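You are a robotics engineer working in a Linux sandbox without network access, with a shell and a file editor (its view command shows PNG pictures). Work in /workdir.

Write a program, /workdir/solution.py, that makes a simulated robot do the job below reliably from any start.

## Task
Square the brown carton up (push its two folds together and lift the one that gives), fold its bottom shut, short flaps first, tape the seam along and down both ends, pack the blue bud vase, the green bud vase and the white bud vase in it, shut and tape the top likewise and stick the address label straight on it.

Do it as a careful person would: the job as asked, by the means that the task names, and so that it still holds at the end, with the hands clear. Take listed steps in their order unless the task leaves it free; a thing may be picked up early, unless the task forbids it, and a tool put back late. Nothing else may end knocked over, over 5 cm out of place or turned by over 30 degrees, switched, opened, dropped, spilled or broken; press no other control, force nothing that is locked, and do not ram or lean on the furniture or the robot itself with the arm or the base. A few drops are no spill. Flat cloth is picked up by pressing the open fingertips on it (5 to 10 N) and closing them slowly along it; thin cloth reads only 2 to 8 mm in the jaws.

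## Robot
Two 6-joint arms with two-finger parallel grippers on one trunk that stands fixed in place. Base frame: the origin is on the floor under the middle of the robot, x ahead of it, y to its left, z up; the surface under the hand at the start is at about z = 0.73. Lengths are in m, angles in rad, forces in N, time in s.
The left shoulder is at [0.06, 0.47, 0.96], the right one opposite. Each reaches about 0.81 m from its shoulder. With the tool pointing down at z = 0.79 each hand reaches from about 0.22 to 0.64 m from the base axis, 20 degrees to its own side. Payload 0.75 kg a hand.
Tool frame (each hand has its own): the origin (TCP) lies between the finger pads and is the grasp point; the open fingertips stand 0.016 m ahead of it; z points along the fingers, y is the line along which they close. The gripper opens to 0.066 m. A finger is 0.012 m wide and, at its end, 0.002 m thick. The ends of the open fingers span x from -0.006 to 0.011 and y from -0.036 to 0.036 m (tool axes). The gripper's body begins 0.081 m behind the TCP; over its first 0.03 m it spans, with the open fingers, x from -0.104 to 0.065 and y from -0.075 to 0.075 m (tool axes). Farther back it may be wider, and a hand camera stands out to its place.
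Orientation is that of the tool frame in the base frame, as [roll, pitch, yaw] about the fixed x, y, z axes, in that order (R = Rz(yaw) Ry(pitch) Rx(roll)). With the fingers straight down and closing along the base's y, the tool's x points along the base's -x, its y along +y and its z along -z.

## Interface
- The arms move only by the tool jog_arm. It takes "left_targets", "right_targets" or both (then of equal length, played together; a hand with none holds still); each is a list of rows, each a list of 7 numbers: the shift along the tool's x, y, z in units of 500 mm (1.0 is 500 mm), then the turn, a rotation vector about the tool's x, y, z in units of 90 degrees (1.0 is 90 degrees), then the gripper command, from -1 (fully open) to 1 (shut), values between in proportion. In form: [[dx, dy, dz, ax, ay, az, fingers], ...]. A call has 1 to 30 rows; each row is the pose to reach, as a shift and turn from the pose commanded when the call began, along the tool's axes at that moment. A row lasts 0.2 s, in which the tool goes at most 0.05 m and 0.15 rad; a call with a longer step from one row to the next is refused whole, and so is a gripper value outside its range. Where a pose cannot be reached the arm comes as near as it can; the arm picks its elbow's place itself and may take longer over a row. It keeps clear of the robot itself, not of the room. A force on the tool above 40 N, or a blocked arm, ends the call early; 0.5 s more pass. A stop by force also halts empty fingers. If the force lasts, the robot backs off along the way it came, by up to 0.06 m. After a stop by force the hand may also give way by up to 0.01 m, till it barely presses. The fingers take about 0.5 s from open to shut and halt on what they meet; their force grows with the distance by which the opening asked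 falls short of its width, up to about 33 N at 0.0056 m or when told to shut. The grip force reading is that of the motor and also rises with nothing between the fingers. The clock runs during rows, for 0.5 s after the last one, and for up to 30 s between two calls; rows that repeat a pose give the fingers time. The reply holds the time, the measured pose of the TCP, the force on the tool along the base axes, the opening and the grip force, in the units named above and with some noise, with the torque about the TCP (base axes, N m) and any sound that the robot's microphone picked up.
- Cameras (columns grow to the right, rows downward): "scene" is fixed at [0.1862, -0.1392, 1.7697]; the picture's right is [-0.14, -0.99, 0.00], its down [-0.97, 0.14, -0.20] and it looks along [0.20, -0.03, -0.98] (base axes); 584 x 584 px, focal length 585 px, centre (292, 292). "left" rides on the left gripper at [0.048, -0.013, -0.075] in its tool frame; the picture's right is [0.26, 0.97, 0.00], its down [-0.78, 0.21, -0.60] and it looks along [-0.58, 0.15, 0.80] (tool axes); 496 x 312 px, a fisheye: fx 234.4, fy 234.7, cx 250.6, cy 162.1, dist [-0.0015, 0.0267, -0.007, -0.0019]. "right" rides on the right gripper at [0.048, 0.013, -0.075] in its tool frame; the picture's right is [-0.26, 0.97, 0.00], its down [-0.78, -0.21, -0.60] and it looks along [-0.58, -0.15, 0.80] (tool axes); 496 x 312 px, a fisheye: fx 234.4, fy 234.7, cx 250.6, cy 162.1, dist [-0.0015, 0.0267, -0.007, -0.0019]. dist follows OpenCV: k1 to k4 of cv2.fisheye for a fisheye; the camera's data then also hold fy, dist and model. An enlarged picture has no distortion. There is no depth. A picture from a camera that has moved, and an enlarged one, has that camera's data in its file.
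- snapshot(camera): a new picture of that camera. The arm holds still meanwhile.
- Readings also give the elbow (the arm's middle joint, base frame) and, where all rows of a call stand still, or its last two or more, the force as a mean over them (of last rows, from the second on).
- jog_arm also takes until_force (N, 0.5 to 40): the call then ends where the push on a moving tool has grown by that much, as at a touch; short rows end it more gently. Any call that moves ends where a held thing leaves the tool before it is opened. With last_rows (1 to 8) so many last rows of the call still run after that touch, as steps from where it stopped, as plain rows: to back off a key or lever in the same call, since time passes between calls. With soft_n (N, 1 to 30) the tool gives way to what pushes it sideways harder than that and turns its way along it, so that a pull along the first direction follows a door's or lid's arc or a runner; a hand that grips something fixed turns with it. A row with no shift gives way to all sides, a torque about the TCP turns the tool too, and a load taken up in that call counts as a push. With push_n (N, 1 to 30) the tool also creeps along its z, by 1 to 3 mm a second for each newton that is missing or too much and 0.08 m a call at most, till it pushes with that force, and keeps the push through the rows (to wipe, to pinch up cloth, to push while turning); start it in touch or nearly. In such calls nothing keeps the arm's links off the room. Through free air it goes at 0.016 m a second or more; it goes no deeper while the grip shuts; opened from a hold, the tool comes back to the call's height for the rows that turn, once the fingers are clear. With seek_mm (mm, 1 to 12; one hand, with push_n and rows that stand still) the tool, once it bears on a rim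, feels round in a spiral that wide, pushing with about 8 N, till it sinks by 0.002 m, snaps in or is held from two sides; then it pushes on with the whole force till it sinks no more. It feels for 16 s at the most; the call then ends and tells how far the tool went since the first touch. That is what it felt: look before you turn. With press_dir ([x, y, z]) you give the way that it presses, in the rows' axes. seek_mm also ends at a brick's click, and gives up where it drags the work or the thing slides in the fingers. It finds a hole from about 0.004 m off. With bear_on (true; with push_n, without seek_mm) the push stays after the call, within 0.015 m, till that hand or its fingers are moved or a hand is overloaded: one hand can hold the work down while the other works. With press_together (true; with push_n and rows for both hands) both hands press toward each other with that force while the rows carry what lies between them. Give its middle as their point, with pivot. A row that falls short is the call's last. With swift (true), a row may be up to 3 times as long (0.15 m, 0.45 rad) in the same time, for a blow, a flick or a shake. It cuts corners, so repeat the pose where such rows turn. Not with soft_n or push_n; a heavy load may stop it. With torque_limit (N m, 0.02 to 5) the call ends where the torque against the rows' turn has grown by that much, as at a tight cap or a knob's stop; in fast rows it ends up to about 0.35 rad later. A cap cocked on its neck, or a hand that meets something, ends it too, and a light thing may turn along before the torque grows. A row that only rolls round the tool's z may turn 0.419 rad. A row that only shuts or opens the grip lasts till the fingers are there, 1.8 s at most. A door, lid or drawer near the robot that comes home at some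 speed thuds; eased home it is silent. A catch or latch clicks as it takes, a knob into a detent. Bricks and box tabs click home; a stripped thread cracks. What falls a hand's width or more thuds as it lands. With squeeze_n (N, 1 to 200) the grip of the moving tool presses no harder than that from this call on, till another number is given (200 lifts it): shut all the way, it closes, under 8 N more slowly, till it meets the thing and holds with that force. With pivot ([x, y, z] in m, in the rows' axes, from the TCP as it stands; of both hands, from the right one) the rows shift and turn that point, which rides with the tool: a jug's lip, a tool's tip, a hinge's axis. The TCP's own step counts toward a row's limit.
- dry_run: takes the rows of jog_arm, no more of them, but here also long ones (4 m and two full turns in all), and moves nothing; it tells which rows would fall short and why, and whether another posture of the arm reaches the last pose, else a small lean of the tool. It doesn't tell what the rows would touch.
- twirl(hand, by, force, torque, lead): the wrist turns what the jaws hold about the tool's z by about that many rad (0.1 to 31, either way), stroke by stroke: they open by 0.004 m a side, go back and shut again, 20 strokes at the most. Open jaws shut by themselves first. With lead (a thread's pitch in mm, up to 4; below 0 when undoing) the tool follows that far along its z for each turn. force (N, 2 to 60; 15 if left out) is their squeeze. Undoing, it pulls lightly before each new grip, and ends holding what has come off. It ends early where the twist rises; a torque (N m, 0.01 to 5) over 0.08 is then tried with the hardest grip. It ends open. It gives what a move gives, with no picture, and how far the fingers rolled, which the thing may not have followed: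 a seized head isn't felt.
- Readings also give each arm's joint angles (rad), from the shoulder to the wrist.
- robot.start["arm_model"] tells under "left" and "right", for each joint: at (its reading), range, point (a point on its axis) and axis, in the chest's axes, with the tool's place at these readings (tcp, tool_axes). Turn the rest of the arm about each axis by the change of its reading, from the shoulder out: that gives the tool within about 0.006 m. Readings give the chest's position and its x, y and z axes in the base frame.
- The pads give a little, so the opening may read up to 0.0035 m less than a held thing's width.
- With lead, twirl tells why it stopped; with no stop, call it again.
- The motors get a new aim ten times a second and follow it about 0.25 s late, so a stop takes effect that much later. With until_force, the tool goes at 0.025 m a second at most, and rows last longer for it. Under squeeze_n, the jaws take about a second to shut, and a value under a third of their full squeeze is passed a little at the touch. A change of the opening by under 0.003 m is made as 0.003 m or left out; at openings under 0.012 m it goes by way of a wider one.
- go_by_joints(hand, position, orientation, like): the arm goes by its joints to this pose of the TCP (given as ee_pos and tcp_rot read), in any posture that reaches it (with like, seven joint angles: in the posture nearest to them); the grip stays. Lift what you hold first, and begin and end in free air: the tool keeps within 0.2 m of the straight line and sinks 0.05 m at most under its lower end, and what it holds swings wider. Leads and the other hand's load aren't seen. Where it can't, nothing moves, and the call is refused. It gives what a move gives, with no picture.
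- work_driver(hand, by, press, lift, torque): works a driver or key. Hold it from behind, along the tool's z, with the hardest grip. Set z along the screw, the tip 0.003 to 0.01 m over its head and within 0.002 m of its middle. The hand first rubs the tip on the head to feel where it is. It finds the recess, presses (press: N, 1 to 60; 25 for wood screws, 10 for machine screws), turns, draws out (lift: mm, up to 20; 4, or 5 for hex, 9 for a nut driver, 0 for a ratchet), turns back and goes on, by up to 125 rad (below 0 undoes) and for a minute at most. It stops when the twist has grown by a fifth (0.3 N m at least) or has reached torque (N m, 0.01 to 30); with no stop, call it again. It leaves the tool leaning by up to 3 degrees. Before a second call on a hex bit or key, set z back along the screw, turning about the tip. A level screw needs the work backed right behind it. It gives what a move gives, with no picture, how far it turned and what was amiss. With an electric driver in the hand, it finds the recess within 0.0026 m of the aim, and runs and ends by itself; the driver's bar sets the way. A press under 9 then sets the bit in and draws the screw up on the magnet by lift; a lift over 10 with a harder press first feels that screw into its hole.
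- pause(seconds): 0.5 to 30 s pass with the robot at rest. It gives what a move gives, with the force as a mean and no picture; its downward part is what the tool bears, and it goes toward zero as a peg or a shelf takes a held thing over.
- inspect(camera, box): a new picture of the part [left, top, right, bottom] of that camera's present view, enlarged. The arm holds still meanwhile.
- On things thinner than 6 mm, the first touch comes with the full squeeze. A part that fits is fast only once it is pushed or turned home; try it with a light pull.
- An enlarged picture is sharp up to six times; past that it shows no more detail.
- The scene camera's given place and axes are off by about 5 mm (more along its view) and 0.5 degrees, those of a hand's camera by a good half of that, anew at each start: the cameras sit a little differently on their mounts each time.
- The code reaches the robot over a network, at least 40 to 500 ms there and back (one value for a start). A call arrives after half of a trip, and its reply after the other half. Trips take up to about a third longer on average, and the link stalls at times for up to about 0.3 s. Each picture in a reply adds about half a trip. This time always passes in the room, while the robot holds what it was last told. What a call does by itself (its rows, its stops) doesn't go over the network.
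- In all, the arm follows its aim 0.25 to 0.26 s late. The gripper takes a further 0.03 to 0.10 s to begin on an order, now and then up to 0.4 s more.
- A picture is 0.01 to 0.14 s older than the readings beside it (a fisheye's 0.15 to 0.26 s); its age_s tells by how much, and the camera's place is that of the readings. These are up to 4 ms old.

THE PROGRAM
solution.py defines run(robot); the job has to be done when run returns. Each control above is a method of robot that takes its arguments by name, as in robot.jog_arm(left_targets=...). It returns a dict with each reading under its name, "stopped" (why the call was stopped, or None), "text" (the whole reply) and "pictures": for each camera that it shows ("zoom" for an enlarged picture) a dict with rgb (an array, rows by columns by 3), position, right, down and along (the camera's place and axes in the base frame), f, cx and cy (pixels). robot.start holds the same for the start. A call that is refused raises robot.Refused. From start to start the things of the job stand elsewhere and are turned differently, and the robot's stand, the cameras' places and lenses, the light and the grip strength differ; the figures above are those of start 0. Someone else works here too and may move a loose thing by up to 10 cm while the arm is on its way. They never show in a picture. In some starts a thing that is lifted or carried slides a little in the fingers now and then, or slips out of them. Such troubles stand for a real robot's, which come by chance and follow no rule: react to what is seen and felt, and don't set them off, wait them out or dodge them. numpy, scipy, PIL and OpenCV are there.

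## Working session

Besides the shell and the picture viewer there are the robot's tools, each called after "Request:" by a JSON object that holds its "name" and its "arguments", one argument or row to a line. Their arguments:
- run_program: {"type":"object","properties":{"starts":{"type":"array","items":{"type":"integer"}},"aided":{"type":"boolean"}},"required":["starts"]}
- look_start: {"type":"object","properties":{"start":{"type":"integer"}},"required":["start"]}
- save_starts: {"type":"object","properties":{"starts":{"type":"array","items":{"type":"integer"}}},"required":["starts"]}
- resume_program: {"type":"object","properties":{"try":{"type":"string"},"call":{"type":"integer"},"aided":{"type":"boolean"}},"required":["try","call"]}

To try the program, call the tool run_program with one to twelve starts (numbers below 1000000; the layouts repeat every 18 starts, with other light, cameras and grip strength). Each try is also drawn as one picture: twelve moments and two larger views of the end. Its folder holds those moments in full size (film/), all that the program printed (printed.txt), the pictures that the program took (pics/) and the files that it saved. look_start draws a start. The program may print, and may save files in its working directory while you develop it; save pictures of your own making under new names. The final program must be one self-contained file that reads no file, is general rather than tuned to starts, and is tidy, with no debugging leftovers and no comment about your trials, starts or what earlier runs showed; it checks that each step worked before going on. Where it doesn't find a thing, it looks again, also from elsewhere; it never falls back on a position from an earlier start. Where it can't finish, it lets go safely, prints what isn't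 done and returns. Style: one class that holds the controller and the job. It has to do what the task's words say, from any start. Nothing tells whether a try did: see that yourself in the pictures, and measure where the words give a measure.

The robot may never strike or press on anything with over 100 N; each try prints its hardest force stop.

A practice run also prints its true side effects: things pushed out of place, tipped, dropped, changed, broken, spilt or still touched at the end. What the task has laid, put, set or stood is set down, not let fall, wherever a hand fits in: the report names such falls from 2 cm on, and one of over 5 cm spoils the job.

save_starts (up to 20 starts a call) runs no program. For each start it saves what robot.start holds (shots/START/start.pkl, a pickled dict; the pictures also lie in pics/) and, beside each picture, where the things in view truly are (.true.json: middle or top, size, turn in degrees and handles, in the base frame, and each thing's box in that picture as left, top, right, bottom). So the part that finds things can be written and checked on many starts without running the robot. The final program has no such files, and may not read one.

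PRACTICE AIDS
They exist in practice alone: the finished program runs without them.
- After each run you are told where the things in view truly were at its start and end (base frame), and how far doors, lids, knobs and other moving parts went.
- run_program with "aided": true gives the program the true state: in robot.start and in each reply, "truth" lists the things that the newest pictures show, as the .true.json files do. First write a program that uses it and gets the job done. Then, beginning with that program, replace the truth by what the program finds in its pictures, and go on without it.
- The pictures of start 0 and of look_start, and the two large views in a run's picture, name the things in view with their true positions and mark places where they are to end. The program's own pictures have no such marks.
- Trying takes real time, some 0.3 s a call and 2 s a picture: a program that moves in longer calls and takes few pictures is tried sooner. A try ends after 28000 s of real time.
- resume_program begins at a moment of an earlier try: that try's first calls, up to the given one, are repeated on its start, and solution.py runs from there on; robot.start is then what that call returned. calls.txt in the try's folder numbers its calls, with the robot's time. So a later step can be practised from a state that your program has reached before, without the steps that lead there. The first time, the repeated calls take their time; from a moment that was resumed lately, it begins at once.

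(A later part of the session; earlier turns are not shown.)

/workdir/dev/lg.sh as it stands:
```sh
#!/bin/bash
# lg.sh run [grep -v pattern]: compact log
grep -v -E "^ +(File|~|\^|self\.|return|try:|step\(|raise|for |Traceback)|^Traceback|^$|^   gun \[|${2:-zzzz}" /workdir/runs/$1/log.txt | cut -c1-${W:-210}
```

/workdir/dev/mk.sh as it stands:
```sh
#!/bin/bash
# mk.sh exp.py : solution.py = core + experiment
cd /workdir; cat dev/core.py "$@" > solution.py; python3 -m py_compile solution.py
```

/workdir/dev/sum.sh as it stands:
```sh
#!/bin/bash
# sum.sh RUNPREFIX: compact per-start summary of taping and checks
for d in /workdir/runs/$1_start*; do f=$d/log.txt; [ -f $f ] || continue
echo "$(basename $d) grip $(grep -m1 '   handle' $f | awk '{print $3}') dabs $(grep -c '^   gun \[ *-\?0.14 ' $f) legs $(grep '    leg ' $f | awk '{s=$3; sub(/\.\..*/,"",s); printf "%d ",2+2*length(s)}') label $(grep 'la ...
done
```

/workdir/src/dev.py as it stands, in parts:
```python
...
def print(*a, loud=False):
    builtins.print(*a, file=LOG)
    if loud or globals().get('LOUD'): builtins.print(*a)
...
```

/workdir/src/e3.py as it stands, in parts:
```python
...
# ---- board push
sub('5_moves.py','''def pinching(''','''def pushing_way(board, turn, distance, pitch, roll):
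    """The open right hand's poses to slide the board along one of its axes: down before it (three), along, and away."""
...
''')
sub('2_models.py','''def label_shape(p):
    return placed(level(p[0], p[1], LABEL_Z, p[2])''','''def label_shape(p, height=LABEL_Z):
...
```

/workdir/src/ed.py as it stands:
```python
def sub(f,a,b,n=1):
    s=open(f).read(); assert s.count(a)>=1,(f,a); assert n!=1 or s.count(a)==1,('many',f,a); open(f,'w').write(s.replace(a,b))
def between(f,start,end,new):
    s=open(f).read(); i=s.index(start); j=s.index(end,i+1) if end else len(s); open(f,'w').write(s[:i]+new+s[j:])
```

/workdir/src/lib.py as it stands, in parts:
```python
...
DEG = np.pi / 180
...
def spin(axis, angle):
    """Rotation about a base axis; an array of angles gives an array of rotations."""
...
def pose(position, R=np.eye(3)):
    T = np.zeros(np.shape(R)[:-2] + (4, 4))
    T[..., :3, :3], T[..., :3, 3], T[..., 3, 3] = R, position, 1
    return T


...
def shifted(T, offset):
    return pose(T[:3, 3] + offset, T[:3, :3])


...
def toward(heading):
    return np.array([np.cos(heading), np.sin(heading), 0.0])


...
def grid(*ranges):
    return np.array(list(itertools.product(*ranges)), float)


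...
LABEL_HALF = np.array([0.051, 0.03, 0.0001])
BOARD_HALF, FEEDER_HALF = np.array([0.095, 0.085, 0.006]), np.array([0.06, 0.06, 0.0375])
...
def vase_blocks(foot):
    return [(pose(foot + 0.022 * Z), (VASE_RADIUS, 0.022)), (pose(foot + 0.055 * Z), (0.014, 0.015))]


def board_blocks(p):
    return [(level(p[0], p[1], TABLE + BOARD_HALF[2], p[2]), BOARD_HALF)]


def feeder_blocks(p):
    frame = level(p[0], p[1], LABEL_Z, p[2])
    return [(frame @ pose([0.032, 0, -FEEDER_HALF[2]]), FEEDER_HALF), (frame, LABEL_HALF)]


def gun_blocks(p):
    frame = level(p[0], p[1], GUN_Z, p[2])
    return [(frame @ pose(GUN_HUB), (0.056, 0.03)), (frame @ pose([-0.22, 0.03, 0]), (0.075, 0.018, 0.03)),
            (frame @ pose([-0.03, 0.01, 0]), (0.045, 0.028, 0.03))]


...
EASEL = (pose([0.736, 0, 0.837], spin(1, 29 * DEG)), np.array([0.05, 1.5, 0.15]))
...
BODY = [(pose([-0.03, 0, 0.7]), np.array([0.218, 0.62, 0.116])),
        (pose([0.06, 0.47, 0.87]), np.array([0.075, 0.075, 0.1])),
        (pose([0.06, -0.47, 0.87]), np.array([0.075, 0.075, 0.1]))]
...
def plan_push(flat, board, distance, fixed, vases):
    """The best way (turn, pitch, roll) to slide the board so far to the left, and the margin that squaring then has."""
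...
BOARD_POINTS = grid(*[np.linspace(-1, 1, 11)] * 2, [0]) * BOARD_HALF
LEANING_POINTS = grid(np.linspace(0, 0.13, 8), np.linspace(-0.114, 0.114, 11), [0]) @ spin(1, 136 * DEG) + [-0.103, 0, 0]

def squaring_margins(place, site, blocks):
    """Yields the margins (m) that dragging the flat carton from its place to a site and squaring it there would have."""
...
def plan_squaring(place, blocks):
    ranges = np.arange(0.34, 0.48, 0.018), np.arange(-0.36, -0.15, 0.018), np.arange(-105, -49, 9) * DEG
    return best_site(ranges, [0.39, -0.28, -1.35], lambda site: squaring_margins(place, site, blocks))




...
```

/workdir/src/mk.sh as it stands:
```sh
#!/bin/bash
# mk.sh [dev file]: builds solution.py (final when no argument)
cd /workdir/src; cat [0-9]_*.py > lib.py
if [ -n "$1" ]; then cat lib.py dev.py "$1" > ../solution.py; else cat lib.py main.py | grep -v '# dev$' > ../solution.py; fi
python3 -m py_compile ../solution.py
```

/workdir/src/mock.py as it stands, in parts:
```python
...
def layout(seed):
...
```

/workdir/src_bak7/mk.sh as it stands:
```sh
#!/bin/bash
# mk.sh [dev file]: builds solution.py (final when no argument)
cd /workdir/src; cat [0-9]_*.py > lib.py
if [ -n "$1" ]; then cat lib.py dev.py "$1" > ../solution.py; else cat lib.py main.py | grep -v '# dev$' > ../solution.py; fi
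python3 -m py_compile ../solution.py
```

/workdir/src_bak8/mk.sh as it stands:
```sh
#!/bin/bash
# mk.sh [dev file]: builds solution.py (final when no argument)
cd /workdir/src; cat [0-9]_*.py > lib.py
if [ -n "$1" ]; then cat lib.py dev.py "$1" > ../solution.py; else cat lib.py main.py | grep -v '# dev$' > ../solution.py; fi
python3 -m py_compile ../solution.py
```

Request:
{"name": "resume_program", "arguments": {
  "try": "123_start4025",
  "call": 73,
  "aided": true
}}

```text
start 4025: the program ran to its end; ended at 329 s after 121 calls; force stops 0; side effects: none; picture: runs/128_start4025/film.png
truly, at the start (base frame, m): brown carton middle [0.388, -0.334, 0.732], turned -63.0 degrees; bud vase middle [0.373, 0.011, 0.777], turned -93.0 degrees; brown carton inside top [0.351, -0.353, 0.798], turned -63.0 degrees; bud vase middle [0.371, 0.107, 0.777], turned -93.0 degrees; bud vase middle [0.29, 0.058, 0.777], turned -93.0 degrees; address label middle [0.477, -0.06, 0.805], turned -80.0 degrees; vase board middle [0.333, 0.061, 0.736], turned 87.0 degrees; label feeder middle [0.508, -0.054, 0.767], turned -80.0 degrees; brown carton left wall middle [0.372, -0.303, 0.738], turned to 2.0 degrees (shut 90.0, open 0.0); brown carton left bottom flap middle [0.303, -0.338, 0.738], turned to 0.0 degrees (shut 90.0, open 0.0); brown carton front bottom flap middle [0.316, -0.371, 0.732], turned to 0.0 degrees (shut 90.0, open 0.0); brown carton left top flap middle [0.441, -0.267, 0.738], turned to 0.0 degrees (shut 90.0, open 0.0); brown carton front top flap middle [0.46, -0.297, 0.732], turned to 0.0 degrees (shut 90.0, open 0.0); brown carton back wall middle [0.448, -0.449, 0.74], turned to 178.0 degrees (shut 90.0, open 0.0);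 brown carton back bottom flap middle [0.375, -0.487, 0.74], turned to 0.0 degrees (shut 90.0, open 0.0); brown carton back top flap middle [0.52, -0.412, 0.74], turned to 0.0 degrees (shut 90.0, open 0.0)
truly, at the end (base frame, m): brown carton middle [0.333, -0.24, 0.732], turned -92.0 degrees; bud vase middle [0.375, 0.051, 0.777], turned -94.0 degrees; brown carton inside top [0.291, -0.239, 0.798], turned -92.0 degrees; bud vase middle [0.373, 0.147, 0.777], turned -94.0 degrees; bud vase middle [0.292, 0.099, 0.777], turned -94.0 degrees; address label middle [0.477, -0.059, 0.805], turned -80.0 degrees; brown carton back top flap middle [0.414, -0.239, 0.87], turned to -7.3 degrees (shut 90.0, open 0.0); brown carton back wall middle [0.333, -0.236, 0.865], turned to 88.0 degrees (shut 90.0, open 0.0); brown carton back bottom flap middle [0.252, -0.232, 0.865], turned to 0.0 degrees (shut 90.0, open 0.0); brown carton right top flap middle [0.406, -0.343, 0.799], turned to 0.0 degrees (shut 90.0, open 0.0); brown carton right wall middle [0.329, -0.34, 0.799], turned to 92.0 degrees (shut 90.0, open 0.0); brown carton right bottom flap middle [0.251, -0.337, 0.799], turned to -0.3 degrees (shut 90.0, open 0.0); vase board middle [0.335, 0.101, 0.736], turned 86.0 degrees; brown carton left top flap middle [0.413, -0.147, 0.799], turned to 12.2 degrees (shut 90.0, open 0.0); brown carton left wall middle [0.337, -0.136, 0.799], turned to 92.0 degrees (shut 90.0, open 0.0); brown carton front top flap middle [0.414, -0.244, 0.732], turned to 0.2 degrees (shut 90.0, open 0.0)
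truly, parts that move: brown carton left wall turns from 90 (shut) to 0 (open) degrees: 2 at the start, 2 to 135.1 on the way, 92 at the end; brown carton left bottom flap turns from 90 (shut) to 0 (open) degrees: 0 at the start, 0 to 0.4 on the way, 0.3 at the end; brown carton front bottom flap turns from 90 (shut) to 0 (open) degrees: 0 at the start, 0 to 1.8 on the way, 1.6 at the end; brown carton left top flap turns from 90 (shut) to 0 (open) degrees: 0 at the start, 0 to 25.6 on the way, 12.2 at the end; brown carton front top flap turns from 90 (shut) to 0 (open) degrees: 0 at the start, 0 to 0.2 on the way, 0.2 at the end; brown carton back wall turns from 90 (shut) to 0 (open) degrees: 178 at the start, 45 to 178 on the way, 88 at the end; brown carton back bottom flap turns from 90 (shut) to 0 (open) degrees: 0 at the start, 0 to 0 on the way, 0 at the end; brown carton back top flap turns from 90 (shut) to 0 (open) degrees: 0 at the start, -18 to 0 on the way, -7.3 at the end
   room 0.006021708287160146 (0, 58, 0) 0.010889749956061167
   slid [0.002 0.03 ] -0.3068697286622835
   slid [0.003 0.042] -0.19056869808070598
   margin -1.0 0.011004789761679042
   lies [ 0.033  0.149 -0.144] 0.9923664122137404
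   dragged [ 414.176 -395.585  -62.976] [ 364. -288.  -78.] [0.205 3.118 1.432]
   margin 0.0062890020238021 0.011004789761679042
   lies [ 0.283 -0.061 -0.081] 0.9934640522875817
   dragged [ 364.205 -284.882  -76.568] [ 364. -288.  -78.] [1.593 2.335 0.757]
   margin 0.009680472315091898 0.011004789761679042
MARK sq call 168 t 258.0
   lies [ 0.216 -0.174 -0.06 ] 1.0
   touch [-0.1    0.001  0.004] [ 0.228 -0.     0.009]
 QP 8 [-4  3  2] 0.2 now None left[-39   2   8] 77.2 now 2.3 righ[161   2   4] 77.2 now 2.3 back[126   3  11] 77.2 now 177.7 l[-100    1    3] r[195  -2  21]
 QP 9 [-4  3  2] 0.2 now None left[-53   3  44] 77.2 now 36.8 righ[149   3  41] 77.2 now 36.8 back[100   3  83] 77.2 now 143.2 l[-101    1    0] r[170  -2  94]
   36 [-0.101  0.001 -0.001] [ 0.201 -0.002  0.082] 0.3134106518657965
 QP 10 [-7  0  6] 0.2 now None left[-106   -1   78] 77.2 now 90.0 righ[97  0 68] 77.2 now 90.0 back[ -1   0 140] 77.2 now 90.0 l[-106   -3    7] r[ 67  -4 144]
 QP 11 [-6  0  2] -0.8 now None left[-110    1   69] 77.2 now 91.2 righ[94  0 69] 77.2 now 91.2 back[ -9   1 135] 77.2 now 88.8 l[-108   -2    7] r[ 58  -3 141]
 QP 12 [-6  0  2] -0.8 now None left[-110    1   69] 77.2 now 91.3 righ[94  0 69] 77.2 now 91.3 back[ -9   1 135] 77.2 now 88.7 l[-259   -1  170] r[ 58  -3 141]
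 QP 13 [ 18 -17   3] -11.8 now None left[-126   12   49] 77.2 now 135.1 righ[ 72 -28  52] 77.2 now 135.0 back[-72   0  98] 77.2 now 45.0 l[-260   -2  170] r[-15  -2 106]
 QP 14 [ 13 -22   2] -14.8 now None left[-87   5  69] 77.2 now 92.0 righ[110 -48  69] 77.2 now 92.0 back[  9 -21 135] 77.2 now 88.0 l[-261   -1  174] r[ 66   1 192]
end 328.2 calls 194 real 123 step 1 MB 218
```

```bash
cd /workdir/src; python3 - <<'EOF'
from ed import *
sub('5_moves.py','''LEANING_POINTS = grid(np.linspace(0, 0.13, 8), np.linspace(-0.114, 0.114, 11), [0]) @ spin(1, 136 * DEG) + [-0.103, 0, 0]''',
'''LEFT_WALL = grid(np.linspace(0, 0.13, 8), np.linspace(-0.112, 0.112, 11), [0])
LEANING_POINTS = np.vstack(LEFT_WALL @ spin(1, np.arange(92, 137, 11) * DEG)) + [-0.103, 0, 0]''')
sub('2_models.py','''    return [(frame @ pose([0.032, 0, -FEEDER_HALF[2]]), FEEDER_HALF), (frame, LABEL_HALF)]''','''    return [(frame @ pose([0.032, 0, -FEEDER_HALF[2]]), FEEDER_HALF), (frame @ pose(-0.009 * Z), LABEL_HALF + 0.009 * Z)]''')
EOF
./mk.sh x/all.py; cat > t47.py <<'EOF'
import sys,pickle,time
from lib import *
import mock
np.set_printoptions(precision=3,suppress=True,linewidth=200)
for seed in map(int,sys.argv[1:]):
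    W=mock.layout(seed); t=time.time()
    vases=[b for f in W['vases'].values() for b in vase_blocks(f)]
    fixed=BODY+[EASEL]+feeder_blocks(W['label'])+gun_blocks(W['gun'])
    blocks=fixed+vases+board_blocks(W['board'])
    site,m=plan_squaring(W['flat'],blocks); out=[seed,site*[1,1,1/DEG],round(m,4),np.array(list(squaring_margins(W['flat'],site,blocks)))]
    if m<0.018:
        push,g=plan_push(W['flat'],W['board'],0.041,fixed,vases); out+=[push,round(g,4)]
        if push:
            slide=0.041*toward(W['board'][2]+push[0]*np.pi/2); b2=fixed+[(shifted(T,slide),h) for T,h in vases+board_blocks(W['board'])]
            site,m=plan_squaring(W['flat'],b2); out+=[site*[1,1,1/DEG],np.array(list(squaring_margins(W['flat'],site,b2)))]
    print(*out,'%.1fs'%(time.time()-t))
EOF
tail -30 mock.py | grep -n "__main__\|argv"; OMP_NUM_THREADS=1 python3 t47.py $(seq 0 17)
```

```text
23:if __name__=='__main__':
25:    seeds=[x for a in sys.argv[1:] for x in(range(*map(int,a.split(':'))) if ':' in a else[int(a)])]; out=[]
0 [  0.364  -0.33  -81.   ] 0.0042 [0.029 0.026 0.009 0.004 0.01  0.03    inf] (0, 58, 0) 0.0081 [  0.352  -0.312 -87.   ] [0.029 0.03  0.034 0.008 0.01  0.031   inf] 3.5s
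1 [  0.346  -0.276 -96.   ] 0.0116 [0.028 0.015 0.027 0.014 0.012 0.031   inf] (0, 58, 0) 0.0225 [  0.412  -0.222 -78.   ] [0.028 0.066 0.023 0.023 0.023 0.037   inf] 4.1s
2 [  0.382  -0.288 -75.   ] 0.006 [0.029 0.029 0.009 0.006 0.006 0.031   inf] (0, 58, 0) 0.0128 [  0.364  -0.27  -78.   ] [0.028 0.018 0.013 0.013 0.015 0.031   inf] 4.0s
3 [  0.364  -0.312 -78.   ] -0.0027 [ 0.028  0.018 -0.001 -0.003  0.005  0.03     inf] (0, 58, 0) 0.0081 [  0.376  -0.3   -78.   ] [0.028 0.03  0.014 0.008 0.012 0.031   inf] 3.6s
4 [  0.328  -0.336 -87.   ] 0.0047 [0.028 0.006 0.005 0.005 0.045 0.03    inf] (1, 58, 0) 0.0081 [  0.34   -0.312 -84.   ] [0.028 0.009 0.009 0.008 0.056 0.031   inf] 3.3s
5 [  0.442  -0.162 -99.   ] 0.0079 [0.029 0.104 0.01  0.008 0.009 0.051   inf] (3, 50, 0) 0.0081 [  0.424  -0.156 -99.   ] [0.029 0.086 0.021 0.008 0.009 0.041   inf] 6.0s
6 [  0.394  -0.252 -96.   ] 0.007 [0.029 0.063 0.009 0.008 0.007 0.037   inf] None -inf 1.6s
7 [  0.352  -0.324 -81.   ] 0.0081 [0.029 0.014 0.013 0.008 0.014 0.031   inf] (0, 58, 0) 0.0081 [  0.376  -0.288 -78.   ] [0.029 0.03  0.021 0.008 0.031 0.031   inf] 3.6s
8 [  0.334  -0.24  -90.   ] 0.02 [0.029 0.02  0.027 0.021 0.021 0.031 0.027] 1.4s
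9 [  0.352  -0.15  -81.   ] -0.0061 [ 0.028  0.014  0.013  0.008 -0.006  0.031    inf] (1, 50, 180) -0.0061 [  0.352  -0.15  -81.   ] [ 0.028  0.014  0.013  0.015 -0.006  0.031    inf] 4.5s
10 [  0.346  -0.252 -93.   ] 0.0136 [0.029 0.024 0.014 0.025 0.023 0.031 0.015] (3, 58, 0) 0.0175 [  0.34   -0.204 -87.   ] [0.029 0.018 0.021 0.023 0.02  0.031 0.03 ] 3.2s
11 [  0.358  -0.33  -78.   ] 0.0068 [0.029 0.012 0.007 0.007 0.026 0.017 0.024] (0, 58, 0) 0.0068 [  0.358  -0.33  -78.   ] [0.029 0.012 0.007 0.007 0.026 0.017 0.024] 2.1s
12 [  0.352  -0.324 -81.   ] 0.0081 [0.028 0.014 0.011 0.008 0.023 0.031   inf] (0, 58, 0) 0.0076 [  0.346  -0.288 -81.   ] [0.028 0.008 0.008 0.008 0.058 0.031   inf] 2.0s
13 [  0.352  -0.318 -81.   ] 0.0081 [0.028 0.014 0.013 0.008 0.01  0.031 0.026] (0, 72, 0) 0.0168 [  0.352  -0.3   -84.   ] [0.029 0.021 0.026 0.017 0.018 0.031   inf] 3.6s
14 [  0.424  -0.24  -99.   ] -0.0055 [ 0.029  0.086 -0.    -0.006  0.003  0.041 -0.   ] (0, 58, 0) -0.0005 [  0.436  -0.252 -60.   ] [ 0.029  0.055  0.005  0.     0.011 -0.     0.002] 5.0s
15 [  0.358  -0.276 -99.   ] 0.0062 [0.029 0.02  0.019 0.006 0.011 0.031 0.019] (1, 58, 0) 0.0188 [  0.334  -0.264 -90.   ] [0.029 0.02  0.022 0.019 0.02  0.031   inf] 3.8s
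16 [  0.352  -0.216 -84.   ] 0.0181 [0.028 0.021 0.026 0.02  0.018 0.031   inf] 1.4s
17 [  0.352  -0.252 -87.   ] 0.0281 [0.028 0.03  0.039 0.029 0.049 0.031   inf] 1.0s
```

```bash
cd /workdir/src_bak8; cp ../src/t47.py .; cat [0-9]_*.py > lib.py; OMP_NUM_THREADS=1 python3 t47.py 3 4 5 6 9 12 14; grep -h "room\|dragged\|margin" ../runs/123_start4028/log.txt ../runs/104_start4010/log.txt; cd ../src; sed -n '/^def draw/,/^def /p' t_util.py | head -30
```

```text
3 [  0.364  -0.312 -78.   ] -0.0027 [ 0.028  0.018 -0.001 -0.003  0.005  0.03     inf] (0, 58, 0) 0.0081 [  0.376  -0.3   -78.   ] [0.028 0.03  0.014 0.008 0.012 0.031   inf] 2.7s
4 [  0.328  -0.336 -87.   ] 0.004 [0.028 0.006 0.004 0.005 0.045 0.03    inf] (1, 58, 0) 0.0081 [  0.34   -0.312 -84.   ] [0.028 0.009 0.009 0.008 0.056 0.031   inf] 2.5s
5 [   0.442   -0.162 -102.   ] 0.0079 [0.029 0.096 0.008 0.008 0.008 0.053   inf] (3, 50, 0) 0.0081 [  0.424  -0.156 -99.   ] [0.029 0.086 0.021 0.008 0.009 0.041   inf] 5.4s
6 [  0.394  -0.252 -96.   ] 0.007 [0.029 0.063 0.009 0.008 0.007 0.037   inf] None -inf 1.4s
9 [  0.352  -0.15  -81.   ] -0.0061 [ 0.028  0.014  0.011  0.008 -0.006  0.031    inf] (1, 50, 180) -0.0061 [  0.352  -0.15  -81.   ] [ 0.028  0.014  0.011  0.015 -0.006  0.031    inf] 3.8s
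12 [  0.352  -0.324 -81.   ] 0.0081 [0.028 0.014 0.011 0.008 0.023 0.031   inf] (0, 58, 0) 0.0129 [  0.37   -0.312 -78.   ] [0.028 0.024 0.014 0.013 0.03  0.03    inf] 1.7s
14 [  0.466  -0.204 -90.   ] -0.006 [ 0.029  0.152 -0.006 -0.003 -0.002  0.057 -0.006] (0, 58, 0) -0.0005 [  0.436  -0.252 -60.   ] [ 0.029  0.055  0.005  0.     0.011 -0.     0.002] 4.2s
   room -0.006118813744518253 (0, 58, 0) -0.0004986143970378693
   margin -1.0 -0.0004986143970378693
   dragged [ 487.834 -270.308  -85.092] [ 436. -252.  -60.] [0.885 3.278 0.219]
   margin -0.0003013540047675817 -0.0004986143970378693
   room -0.0055099770943422225 (0, 58, 0) -0.0004986143970378693
   margin -1.0 -0.0004986143970378693
   dragged [ 488.876 -271.563  -85.215] [ 436. -252.  -60.] [0.893 1.975 0.152]
   margin -7.932064456488003e-05 -0.0004986143970378693
def draw(view,solids_list,crop=None):
    im=np.ascontiguousarray(view['rgb'][:,:,::-1])
    for solids in solids_list:
        for u in outline(view,solids,0.008)[1]: cv2.circle(im,(int(u[0]),int(u[1])),1,(255,0,255),-1)
    return im
def tile(ims,cols,w,out='/workdir/view/a.png'):
```

```bash
cd /workdir/src; cat x/all.py; ./mk.sh x/all.py
```

```text
def experiment(J):
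    J.work()
```

Request:
{"name": "run_program", "arguments": {
  "starts": [4042,4043,4044,4045,4046,4047]
}}

```text
start 4042: the program ran to its end; ended at 1942 s after 1070 calls; force stops 0; side effects: none; picture: runs/129_start4042/film.png
truly, at the start (base frame, m): brown carton middle [0.365, -0.179, 0.732], turned -77.0 degrees; bud vase middle [0.392, 0.193, 0.777], turned -6.0 degrees; brown carton inside top [0.324, -0.188, 0.798], turned -77.0 degrees; bud vase middle [0.295, 0.196, 0.777], turned -6.0 degrees; bud vase middle [0.34, 0.112, 0.777], turned -6.0 degrees; address label middle [0.503, 0.055, 0.805], turned -90.0 degrees; brown carton left wall middle [0.358, -0.145, 0.738], turned to 2.0 degrees (shut 90.0, open 0.0); brown carton left bottom flap middle [0.282, -0.162, 0.738], turned to 0.0 degrees (shut 90.0, open 0.0); vase board middle [0.339, 0.156, 0.736], turned 174.0 degrees; brown carton front bottom flap middle [0.286, -0.197, 0.732], turned to 0.0 degrees (shut 90.0, open 0.0); brown carton left top flap middle [0.433, -0.128, 0.738], turned to 0.0 degrees (shut 90.0, open 0.0); brown carton front top flap middle [0.445, -0.161, 0.732], turned to 0.0 degrees (shut 90.0, open 0.0); label feeder middle [0.535, 0.055, 0.767], turned -90.0 degrees; brown carton back wall middle [0.393, -0.306, 0.74], turned to 178.0 degrees (shut 90.0, open 0.0); brown carton back bottom flap middle [0.314, -0.324, 0.74], turned to 0.0 degrees (shut 90.0, open 0.0); brown carton back top flap middle [0.473, -0.288, 0.74], turned to 0.0 degrees (shut 90.0, open 0.0)
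truly, at the end (base frame, m): brown carton middle [0.443, -0.111, 0.78], turned -40.0 degrees; address label middle [0.426, -0.14, 0.83], turned -129.0 degrees; brown carton back top flap middle [0.38, -0.189, 0.828], turned to 89.8 degrees (shut 90.0, open 0.0); brown carton left top flap middle [0.348, -0.119, 0.824], turned to 90.0 degrees (shut 90.0, open 0.0); brown carton back wall middle [0.359, -0.215, 0.78], turned to 90.7 degrees (shut 90.0, open 0.0); brown carton left wall middle [0.322, -0.098, 0.78], turned to 89.3 degrees (shut 90.0, open 0.0); vase board middle [0.344, 0.198, 0.736], turned 173.0 degrees; brown carton front top flap middle [0.422, -0.137, 0.828], turned to 90.4 degrees (shut 90.0, open 0.0); brown carton right top flap middle [0.454, -0.207, 0.824], turned to 90.1 degrees (shut 90.0, open 0.0); brown carton right wall middle [0.479, -0.228, 0.78], turned to 89.3 degrees (shut 90.0, open 0.0); red tape gun middle [0.407, -0.514, 0.759], turned 15.0 degrees
truly, parts that move: brown carton left wall turns from 90 (shut) to 0 (open) degrees: 2 at the start, 2 to 135 on the way, 89.3 at the end; brown carton left bottom flap turns from 90 (shut) to 0 (open) degrees: 0 at the start, 0 to 139.1 on the way, 89.7 at the end; brown carton front bottom flap turns from 90 (shut) to 0 (open) degrees: 0 at the start, -20.4 to 90.4 on the way, 90 at the end; brown carton left top flap turns from 90 (shut) to 0 (open) degrees: 0 at the start, 0 to 138.4 on the way, 90 at the end; brown carton front top flap turns from 90 (shut) to 0 (open) degrees: 0 at the start, -23.7 to 90.4 on the way, 90.4 at the end; brown carton back wall turns from 90 (shut) to 0 (open) degrees: 178 at the start, 45 to 178 on the way, 90.7 at the end; brown carton back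 bottom flap turns from 90 (shut) to 0 (open) degrees: 0 at the start, -29.3 to 90.4 on the way, 90 at the end; brown carton back top flap turns from 90 (shut) to 0 (open) degrees: 0 at the start, -25.7 to 90.4 on the way, 89.8 at the end
end 1940.8 calls 1066 real 994 step 14 MB 247

start 4043: the program ran to its end; ended at 1511 s after 985 calls; force stops 0; side effects: none; picture: runs/129_start4043/film.png
truly, at the start (base frame, m): brown carton middle [0.388, -0.334, 0.732], turned -63.0 degrees; bud vase middle [0.373, 0.011, 0.777], turned -93.0 degrees; brown carton inside top [0.351, -0.353, 0.798], turned -63.0 degrees; bud vase middle [0.371, 0.107, 0.777], turned -93.0 degrees; bud vase middle [0.29, 0.058, 0.777], turned -93.0 degrees; address label middle [0.477, -0.059, 0.805], turned -80.0 degrees; vase board middle [0.333, 0.061, 0.736], turned 87.0 degrees; brown carton back top flap middle [0.52, -0.412, 0.74], turned to 0.0 degrees (shut 90.0, open 0.0); brown carton back wall middle [0.448, -0.449, 0.74], turned to 178.0 degrees (shut 90.0, open 0.0); brown carton front top flap middle [0.46, -0.296, 0.732], turned to 0.0 degrees (shut 90.0, open 0.0); brown carton left top flap middle [0.441, -0.267, 0.738], turned to 0.0 degrees (shut 90.0, open 0.0); brown carton left wall middle [0.372, -0.302, 0.738], turned to 2.0 degrees (shut 90.0, open 0.0); label feeder middle [0.508, -0.054, 0.767], turned -80.0 degrees; brown carton back bottom flap middle [0.376, -0.486, 0.74], turned to 0.0 degrees (shut 90.0, open 0.0); leaflet middle [0.724, -0.398, 0.863], turned -94.0 degrees; brown carton front bottom flap middle [0.316, -0.371, 0.732], turned to 0.0 degrees (shut 90.0, open 0.0)
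truly, at the end (base frame, m): brown carton middle [0.432, -0.159, 0.78], turned -40.0 degrees; address label middle [0.412, -0.185, 0.83], turned -129.0 degrees; brown carton left top flap middle [0.337, -0.166, 0.824], turned to 90.0 degrees (shut 90.0, open 0.0); brown carton back top flap middle [0.368, -0.236, 0.828], turned to 89.8 degrees (shut 90.0, open 0.0); brown carton back wall middle [0.347, -0.262, 0.78], turned to 90.4 degrees (shut 90.0, open 0.0); brown carton left wall middle [0.311, -0.145, 0.78], turned to 89.6 degrees (shut 90.0, open 0.0); brown carton front top flap middle [0.411, -0.184, 0.828], turned to 90.4 degrees (shut 90.0, open 0.0); brown carton right top flap middle [0.442, -0.255, 0.824], turned to 90.2 degrees (shut 90.0, open 0.0); vase board middle [0.333, 0.061, 0.736], turned 87.0 degrees; brown carton right wall middle [0.467, -0.276, 0.78], turned to 89.6 degrees (shut 90.0, open 0.0)
truly, parts that move: brown carton back top flap turns from 90 (shut) to 0 (open) degrees: 0 at the start, -25.4 to 90.4 on the way, 89.8 at the end; brown carton back wall turns from 90 (shut) to 0 (open) degrees: 178 at the start, 45 to 178 on the way, 90.4 at the end; brown carton front top flap turns from 90 (shut) to 0 (open) degrees: 0 at the start, -28.4 to 90.4 on the way, 90.4 at the end; brown carton left top flap turns from 90 (shut) to 0 (open) degrees: 0 at the start, 0 to 137.9 on the way, 90 at the end; brown carton left wall turns from 90 (shut) to 0 (open) degrees: 2 at the start, 2 to 135 on the way, 89.6 at the end; brown carton back bottom flap turns from 90 (shut) to 0 (open) degrees: 0 at the start, -30.1 to 90.4 on the way, 90 at the end; brown carton front bottom flap turns from 90 (shut) to 0 (open) degrees: 0 at the start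, -25.7 to 90.4 on the way, 90 at the end; brown carton left bottom flap turns from 90 (shut) to 0 (open) degrees: 0 at the start, 0 to 138.4 on the way, 89.6 at the end
end 1511.2 calls 983 real 833 step 14 MB 247

start 4044: the program ran to its end; ended at 1741 s after 1183 calls; force stops 1, the hardest at 49 N; side effects: none; picture: runs/129_start4044/film.png
truly, at the start (base frame, m): brown carton middle [0.361, -0.284, 0.732], turned -46.0 degrees; bud vase middle [0.359, -0.016, 0.777], turned -98.0 degrees; brown carton inside top [0.331, -0.313, 0.798], turned -46.0 degrees; bud vase middle [0.364, 0.08, 0.777], turned -98.0 degrees; bud vase middle [0.28, 0.039, 0.777], turned -98.0 degrees; address label middle [0.491, -0.092, 0.805], turned -92.0 degrees; vase board middle [0.323, 0.038, 0.736], turned 82.0 degrees; brown carton left bottom flap middle [0.281, -0.312, 0.738], turned to 0.0 degrees (shut 90.0, open 0.0); brown carton front bottom flap middle [0.303, -0.34, 0.732], turned to 0.1 degrees (shut 90.0, open 0.0); brown carton left wall middle [0.337, -0.258, 0.738], turned to 2.0 degrees (shut 90.0, open 0.0); brown carton back bottom flap middle [0.392, -0.434, 0.74], turned to 0.0 degrees (shut 90.0, open 0.0); brown carton back wall middle [0.451, -0.378, 0.74], turned to 178.0 degrees (shut 90.0, open 0.0); brown carton left top flap middle [0.393, -0.205, 0.738], turned to 0.0 degrees (shut 90.0, open 0.0); brown carton front top flap middle [0.42, -0.228, 0.732], turned to 0.0 degrees (shut 90.0, open 0.0); brown carton back top flap middle [0.51, -0.321, 0.74], turned to -0.2 degrees (shut 90.0, open 0.0); label feeder middle [0.523, -0.093, 0.767], turned -92.0 degrees
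truly, at the end (base frame, m): brown carton middle [0.43, -0.166, 0.78], turned -39.0 degrees; address label middle [0.411, -0.196, 0.83], turned -128.0 degrees; brown carton left top flap middle [0.336, -0.175, 0.824], turned to 90.1 degrees (shut 90.0, open 0.0); brown carton back top flap middle [0.368, -0.245, 0.828], turned to 89.6 degrees (shut 90.0, open 0.0); brown carton left wall middle [0.31, -0.154, 0.78], turned to 88.9 degrees (shut 90.0, open 0.0); brown carton back wall middle [0.347, -0.271, 0.78], turned to 91.1 degrees (shut 90.0, open 0.0); brown carton front top flap middle [0.409, -0.192, 0.828], turned to 90.4 degrees (shut 90.0, open 0.0); brown carton right top flap middle [0.442, -0.263, 0.824], turned to 90.3 degrees (shut 90.0, open 0.0); brown carton back bottom flap middle [0.368, -0.245, 0.732], turned to 90.0 degrees (shut 90.0, open 0.0); vase board middle [0.323, 0.038, 0.736], turned 82.0 degrees; brown carton right wall middle [0.467, -0.283, 0.78], turned to 88.9 degrees (shut 90.0, open 0.0)
truly, parts that move: brown carton left bottom flap turns from 90 (shut) to 0 (open) degrees: 0 at the start, 0 to 140 on the way, 89.6 at the end; brown carton front bottom flap turns from 90 (shut) to 0 (open) degrees: 0.1 at the start, -17.3 to 90.5 on the way, 90 at the end; brown carton left wall turns from 90 (shut) to 0 (open) degrees: 2 at the start, 2 to 135 on the way, 88.9 at the end; brown carton back bottom flap turns from 90 (shut) to 0 (open) degrees: 0 at the start, -32 to 90.5 on the way, 90 at the end; brown carton back wall turns from 90 (shut) to 0 (open) degrees: 178 at the start, 45 to 178 on the way, 91.1 at the end; brown carton left top flap turns from 90 (shut) to 0 (open) degrees: 0 at the start, 0 to 139 on the way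, 90.1 at the end; brown carton front top flap turns from 90 (shut) to 0 (open) degrees: 0 at the start, -23 to 90.4 on the way, 90.4 at the end; brown carton back top flap turns from 90 (shut) to 0 (open) degrees: -0.2 at the start, -23.5 to 90.4 on the way, 89.6 at the end
TROUBLE 9 call 732 <run_path>.Trouble: the green vase has been moved
end 1740.6 calls 1182 real 984 step 14 MB 246

start 4045: the program ran to its end; ended at 1698 s after 1071 calls; force stops 0; side effects: none; picture: runs/129_start4045/film.png
truly, at the start (base frame, m): brown carton middle [0.443, -0.182, 0.732], turned -98.0 degrees; bud vase middle [0.311, 0.107, 0.777], turned 106.0 degrees; brown carton inside top [0.401, -0.176, 0.798], turned -98.0 degrees; bud vase middle [0.346, 0.017, 0.777], turned 106.0 degrees; bud vase middle [0.406, 0.09, 0.777], turned 106.0 degrees; address label middle [0.527, 0.005, 0.805], turned -84.0 degrees; vase board middle [0.366, 0.073, 0.736], turned -74.0 degrees; label feeder middle [0.559, 0.008, 0.767], turned -84.0 degrees; brown carton left bottom flap middle [0.371, -0.137, 0.738], turned to 0.0 degrees (shut 90.0, open 0.0); brown carton front bottom flap middle [0.362, -0.171, 0.732], turned to 0.0 degrees (shut 90.0, open 0.0); brown carton back bottom flap middle [0.345, -0.3, 0.74], turned to 0.0 degrees (shut 90.0, open 0.0); brown carton left wall middle [0.447, -0.147, 0.738], turned to 2.0 degrees (shut 90.0, open 0.0); brown carton back wall middle [0.425, -0.311, 0.74], turned to 178.0 degrees (shut 90.0, open 0.0); brown carton left top flap middle [0.524, -0.157, 0.738], turned to 0.0 degrees (shut 90.0, open 0.0); brown carton front top flap middle [0.523, -0.193, 0.732], turned to 0.0 degrees (shut 90.0, open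 0.0); brown carton back top flap middle [0.506, -0.321, 0.74], turned to 0.0 degrees (shut 90.0, open 0.0)
truly, at the end (base frame, m): brown carton middle [0.444, -0.112, 0.78], turned -41.0 degrees; address label middle [0.417, -0.141, 0.83], turned -130.0 degrees; brown carton back top flap middle [0.379, -0.188, 0.828], turned to 90.1 degrees (shut 90.0, open 0.0); brown carton left top flap middle [0.349, -0.117, 0.824], turned to 90.0 degrees (shut 90.0, open 0.0); brown carton back wall middle [0.357, -0.213, 0.78], turned to 91.0 degrees (shut 90.0, open 0.0); brown carton left wall middle [0.324, -0.095, 0.78], turned to 89.0 degrees (shut 90.0, open 0.0); brown carton front top flap middle [0.422, -0.137, 0.828], turned to 90.4 degrees (shut 90.0, open 0.0); brown carton right top flap middle [0.451, -0.208, 0.824], turned to 90.0 degrees (shut 90.0, open 0.0); vase board middle [0.355, 0.114, 0.736], turned -76.0 degrees; brown carton right wall middle [0.477, -0.23, 0.78], turned to 89.0 degrees (shut 90.0, open 0.0)
truly, parts that move: brown carton left bottom flap turns from 90 (shut) to 0 (open) degrees: 0 at the start, 0 to 140.4 on the way, 89.7 at the end; brown carton front bottom flap turns from 90 (shut) to 0 (open) degrees: 0 at the start, -18.1 to 90.4 on the way, 90 at the end; brown carton back bottom flap turns from 90 (shut) to 0 (open) degrees: 0 at the start, -30.7 to 90.4 on the way, 90 at the end; brown carton left wall turns from 90 (shut) to 0 (open) degrees: 2 at the start, 2 to 135 on the way, 89 at the end; brown carton back wall turns from 90 (shut) to 0 (open) degrees: 178 at the start, 45 to 178 on the way, 91 at the end; brown carton left top flap turns from 90 (shut) to 0 (open) degrees: 0 at the start, 0 to 138.9 on the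 way, 90 at the end; brown carton front top flap turns from 90 (shut) to 0 (open) degrees: 0 at the start, -25.5 to 90.4 on the way, 90.4 at the end; brown carton back top flap turns from 90 (shut) to 0 (open) degrees: 0 at the start, -22.4 to 90.4 on the way, 90.1 at the end
TROUBLE 8 call 592 <run_path>.Trouble: the right hand has lost its hold
end 1697.7 calls 1069 real 922 step 14 MB 246

start 4046: the program ran to its end; ended at 1616 s after 1024 calls; force stops 0; side effects: none; picture: runs/129_start4046/film.png
truly, at the start (base frame, m): brown carton middle [0.483, -0.207, 0.732], turned -85.0 degrees; bud vase middle [0.329, 0.086, 0.777], turned 81.0 degrees; brown carton inside top [0.441, -0.211, 0.798], turned -85.0 degrees; bud vase middle [0.323, -0.01, 0.777], turned 81.0 degrees; bud vase middle [0.408, 0.031, 0.777], turned 81.0 degrees; address label middle [0.535, 0.09, 0.805], turned -59.0 degrees; brown carton front bottom flap middle [0.402, -0.214, 0.732], turned to 0.0 degrees (shut 90.0, open 0.0); brown carton left bottom flap middle [0.403, -0.179, 0.738], turned to 0.0 degrees (shut 90.0, open 0.0); brown carton left wall middle [0.48, -0.172, 0.738], turned to 2.0 degrees (shut 90.0, open 0.0); brown carton back bottom flap middle [0.413, -0.343, 0.74], turned to 0.0 degrees (shut 90.0, open 0.0); brown carton back wall middle [0.494, -0.337, 0.74], turned to 178.0 degrees (shut 90.0, open 0.0); vase board middle [0.365, 0.032, 0.736], turned -99.0 degrees; brown carton left top flap middle [0.557, -0.166, 0.738], turned to 0.0 degrees (shut 90.0, open 0.0); brown carton front top flap middle [0.564, -0.201, 0.732], turned to 0.0 degrees (shut 90.0, open 0.0); brown carton back top flap middle [0.575, -0.33, 0.74],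 turned to 0.0 degrees (shut 90.0, open 0.0); label feeder middle [0.562, 0.107, 0.767], turned -59.0 degrees
truly, at the end (base frame, m): brown carton middle [0.443, -0.122, 0.78], turned -39.0 degrees; address label middle [0.413, -0.148, 0.83], turned -128.0 degrees; brown carton back top flap middle [0.38, -0.2, 0.828], turned to 89.9 degrees (shut 90.0, open 0.0); brown carton left top flap middle [0.348, -0.131, 0.824], turned to 90.0 degrees (shut 90.0, open 0.0); brown carton back wall middle [0.359, -0.226, 0.78], turned to 90.2 degrees (shut 90.0, open 0.0); brown carton left wall middle [0.322, -0.11, 0.78], turned to 89.8 degrees (shut 90.0, open 0.0); brown carton front top flap middle [0.422, -0.148, 0.828], turned to 90.4 degrees (shut 90.0, open 0.0); brown carton right top flap middle [0.455, -0.217, 0.824], turned to 90.0 degrees (shut 90.0, open 0.0); vase board middle [0.371, 0.074, 0.736], turned -99.0 degrees; brown carton right wall middle [0.48, -0.238, 0.78], turned to 89.8 degrees (shut 90.0, open 0.0)
truly, parts that move: brown carton front bottom flap turns from 90 (shut) to 0 (open) degrees: 0 at the start, -21.9 to 90.4 on the way, 90 at the end; brown carton left bottom flap turns from 90 (shut) to 0 (open) degrees: 0 at the start, 0 to 136.7 on the way, 89.6 at the end; brown carton left wall turns from 90 (shut) to 0 (open) degrees: 2 at the start, 2 to 135 on the way, 89.8 at the end; brown carton back bottom flap turns from 90 (shut) to 0 (open) degrees: 0 at the start, -30.2 to 90.4 on the way, 90 at the end; brown carton back wall turns from 90 (shut) to 0 (open) degrees: 178 at the start, 45 to 178 on the way, 90.2 at the end; brown carton left top flap turns from 90 (shut) to 0 (open) degrees: 0 at the start, 0 to 137.6 on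 the way, 90 at the end; brown carton front top flap turns from 90 (shut) to 0 (open) degrees: 0 at the start, -24.9 to 90.4 on the way, 90.4 at the end; brown carton back top flap turns from 90 (shut) to 0 (open) degrees: 0 at the start, -26 to 90.4 on the way, 89.9 at the end
end 1615.9 calls 1022 real 875 step 14 MB 247

start 4047: the program ran to its end; ended at 1536 s after 1058 calls; force stops 0; side effects: none; picture: runs/129_start4047/film.png
truly, at the start (base frame, m): brown carton middle [0.435, -0.218, 0.732], turned -91.0 degrees; bud vase middle [0.379, 0.144, 0.777], turned 8.0 degrees; brown carton inside top [0.393, -0.217, 0.798], turned -91.0 degrees; bud vase middle [0.285, 0.123, 0.777], turned 8.0 degrees; bud vase middle [0.348, 0.053, 0.777], turned 8.0 degrees; address label middle [0.496, 0.048, 0.805], turned -96.0 degrees; vase board middle [0.337, 0.095, 0.736], turned -172.0 degrees; label feeder middle [0.528, 0.045, 0.767], turned -96.0 degrees; brown carton left bottom flap middle [0.358, -0.182, 0.738], turned to 0.0 degrees (shut 90.0, open 0.0); brown carton front bottom flap middle [0.354, -0.217, 0.732], turned to 0.0 degrees (shut 90.0, open 0.0); brown carton left wall middle [0.436, -0.183, 0.738], turned to 2.0 degrees (shut 90.0, open 0.0); brown carton back bottom flap middle [0.352, -0.347, 0.74], turned to 0.0 degrees (shut 90.0, open 0.0); brown carton left top flap middle [0.513, -0.184, 0.738], turned to 0.0 degrees (shut 90.0, open 0.0); brown carton back wall middle [0.433, -0.348, 0.74], turned to 178.0 degrees (shut 90.0, open 0.0); brown carton front top flap middle [0.516, -0.219, 0.732], turned to 0.0 degrees (shut 90.0, open 0.0); brown carton back top flap middle [0.515, -0.349, 0.74], turned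 to 0.0 degrees (shut 90.0, open 0.0)
truly, at the end (base frame, m): brown carton middle [0.444, -0.106, 0.78], turned -40.0 degrees; address label middle [0.424, -0.134, 0.83], turned -129.0 degrees; brown carton back top flap middle [0.379, -0.183, 0.828], turned to 89.8 degrees (shut 90.0, open 0.0); brown carton left top flap middle [0.348, -0.112, 0.824], turned to 90.0 degrees (shut 90.0, open 0.0); brown carton back wall middle [0.357, -0.208, 0.78], turned to 90.3 degrees (shut 90.0, open 0.0); brown carton left wall middle [0.323, -0.091, 0.78], turned to 89.7 degrees (shut 90.0, open 0.0); vase board middle [0.333, 0.135, 0.736], turned -172.0 degrees; brown carton front top flap middle [0.422, -0.131, 0.828], turned to 90.4 degrees (shut 90.0, open 0.0); brown carton right top flap middle [0.453, -0.201, 0.824], turned to 90.0 degrees (shut 90.0, open 0.0); brown carton right wall middle [0.478, -0.223, 0.78], turned to 89.7 degrees (shut 90.0, open 0.0)
truly, parts that move: brown carton left bottom flap turns from 90 (shut) to 0 (open) degrees: 0 at the start, 0 to 137.7 on the way, 89.6 at the end; brown carton front bottom flap turns from 90 (shut) to 0 (open) degrees: 0 at the start, -20.4 to 90.4 on the way, 90 at the end; brown carton left wall turns from 90 (shut) to 0 (open) degrees: 2 at the start, 2 to 135 on the way, 89.7 at the end; brown carton back bottom flap turns from 90 (shut) to 0 (open) degrees: 0 at the start, -31.5 to 90.4 on the way, 90 at the end; brown carton left top flap turns from 90 (shut) to 0 (open) degrees: 0 at the start, 0 to 137.3 on the way, 90 at the end; brown carton back wall turns from 90 (shut) to 0 (open) degrees: 178 at the start, 45 to 178 on the way, 90.3 at the end; brown carton front top flap turns from 90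 (shut) to 0 (open) degrees: 0 at the start, -26.3 to 90.4 on the way, 90.4 at the end; brown carton back top flap turns from 90 (shut) to 0 (open) degrees: 0 at the start, -27.3 to 90.4 on the way, 89.8 at the end
end 1536.0 calls 1054 real 869 step 14 MB 246
```

```bash
cd /workdir; dev/sum.sh 129; cd src; python3 t46.py 129 | cut -c1-200; cd ..; tail -qn 2 runs/129_start*/log.txt | cut -c1-100; grep -h ">>" runs/129_start*/log.txt | cut -c1-220; W=200 dev/lg.sh 129_start4045 | sed -n '/STEP 8 /,/STEP 9/p'
```

```text
129_start4042 grip 31.2 dabs 24 legs 58 58 58 58  label  5.535 -3.057 0.814 hold (-90,18,38)(90,0,30)
129_start4043 grip 32.9 dabs 22 legs 58 58 58 58  label  2.036 -0.032 1.389 hold (-90,10,38)(90,10,30)
129_start4044 grip 23.9 dabs 44 legs 58 58 12 58 22  label  1.397 -1.107 1.272 hold (-90,0,38)(90,10,30)
129_start4045 grip 33.1 dabs 24 legs 58 58 58 58  label -5.393 -2.174 1.242 hold (-90,18,38)(90,0,30)
129_start4046 grip 32.7 dabs 24 legs 58 58 58 58  label -7.76 -0.049 1.224 hold (-90,18,38)(90,0,30)
129_start4047 grip 32.6 dabs 26 legs 58 58 58 58  label  2.803 -2.826 0.808 hold (-90,18,38)(90,0,30)
start4042 | sq [ 0 -3] 0 skew 91 stood [ 4 -2] -0 sk89 fl[ 0 -6] | laid [  0 -31] 0 feeder -0.180 stood [ 2 -1] -0 sk90 fl[-2 -2]
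start4043 | sq [ 4 -3] -1 skew 92 stood [-1  2] 0 sk90 fl[ 2 -9] | laid [ -3 -29] -0 feeder -0.112 stood [0 0] 0 sk90 fl[ 1 -5]
start4044 | sq [ 3 -3] 0 skew 92 stood [1 3] -1 sk91 fl[ 2 -7] | laid [ -2 -27] 2 feeder -0.105 stood [-1  0] -0 sk91 fl[ 1 -3]
start4045 | sq [ 6 -3] 0 skew 92 stood [-2  1] -2 sk91 fl[-1 -8] | laid [ -2 -31] 1 feeder -0.157 stood [1 2] -1 sk92 fl[ 0 -5]
start4046 | sq [ 7 -2] -2 skew 92 stood [ 1 -1] 0 sk89 fl[ 2 -8] | laid [  1 -32] -0 feeder -0.235 stood [-1  0] -0 sk89 fl[ 0 -4]
start4047 | sq [ 5 -1] 1 skew 92 stood [ 0 -1] -0 sk90 fl[-1 -8] | laid [ -2 -30] 1 feeder -0.165 stood [-1 -1] 0 sk90 fl[-2 -3]
The carton is packed, taped and labelled.
end 1940.8 calls 1066 real 994 step 14 MB 247
The carton is packed, taped and labelled.
end 1511.2 calls 983 real 833 step 14 MB 247
The carton is packed, taped and labelled.
end 1740.6 calls 1182 real 984 step 14 MB 246
The carton is packed, taped and labelled.
end 1697.7 calls 1069 real 922 step 14 MB 246
The carton is packed, taped and labelled.
end 1615.9 calls 1022 real 875 step 14 MB 247
The carton is packed, taped and labelled.
end 1536.0 calls 1054 real 869 step 14 MB 246
   >> 430 ['heard: snap']
   >> 918 ['heard: snap']
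   >> 391 ['heard: snap']
   >> 827 ['heard: snap']
   >> 492 ['heard: snap']
   >> 1025 ['heard: snap']
   >> 1037 ['stopped in row 1 (right hand): the force on the tool passed its limit at 49 N (the readings are from after the stop); the commanded pose is now the me']
   >> 424 ['heard: snap']
   >> 590 ['stopped in row 4 (right hand): the held thing left the tool; the commanded pose is now the measured one']
   >> 921 ['heard: snap']
   >> 425 ['heard: snap']
   >> 877 ['heard: snap']
   >> 434 ['heard: snap']
   >> 905 ['heard: snap']
STEP 8 packing the blue vase
   watch [0.03, 0.0, 0.0, 0.0, 0.0]
   box [ 0.401 -0.168] [139.841  92.01    2.583 -11.541   0.724 -10.764] [] 0.8931623931623932
   vase blue [1.2 3.6 0. ]
   vase blue [0.8 0.8 0. ]
   neck 0.02
   >> 590 ['stopped in row 4 (right hand): the held thing left the tool; the commanded pose is now the measured one']
Trouble with packing the blue vase: the right hand has lost its hold.
TROUBLE 8 call 592 <run_path>.Trouble: the right hand has lost its hold
75, in pack
    super().play(orders, *a, **k); self.jot(orders, 'jog')
<run_path>.Trouble: the right hand has lost its hold
   l [0.175 0.257 0.983] e[-1  3  0] F[ 1 -5 -2] r [0.305 0.158 0.845] e[0 1 5] F[-2 -5 -6]
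 [951] trouble:  
  things []
   watch [0.01, 0.0, 0.0, 0.0]
   box [ 0.401 -0.168] [139.83   91.996   2.655 -11.616   0.768 -10.692] [0.9, 0.73, 0.7, 0.4, 0.41] 0.8947368421052632
   packed blue [0.0, 0.0, 0.09]
   packed blue [0.0, 0.0, 0.07]
   packed blue [0.0, 0.0, 0.06]
   vase blue [1.  3.6 0. ]
   vase blue [0.8 0.2 0. ]
   neck 0.0198
   still [-0.441 -0.045] [ 0.323 -0.34  -2.454  0.    -0.084  0.223] 0.9829059829059829
  down l [0.174 0.257 0.984] e[-1  3  0] F[ 2 -3 -1] r [ 0.391 -0.206  0.795] e[1 2 2] F[12 13 -4]
   packed blue [0.96, 0.0, 0.26]
 [1042] after:  
MARK m9 call 655 t 1043.6
STEP 9 packing the green vase
```

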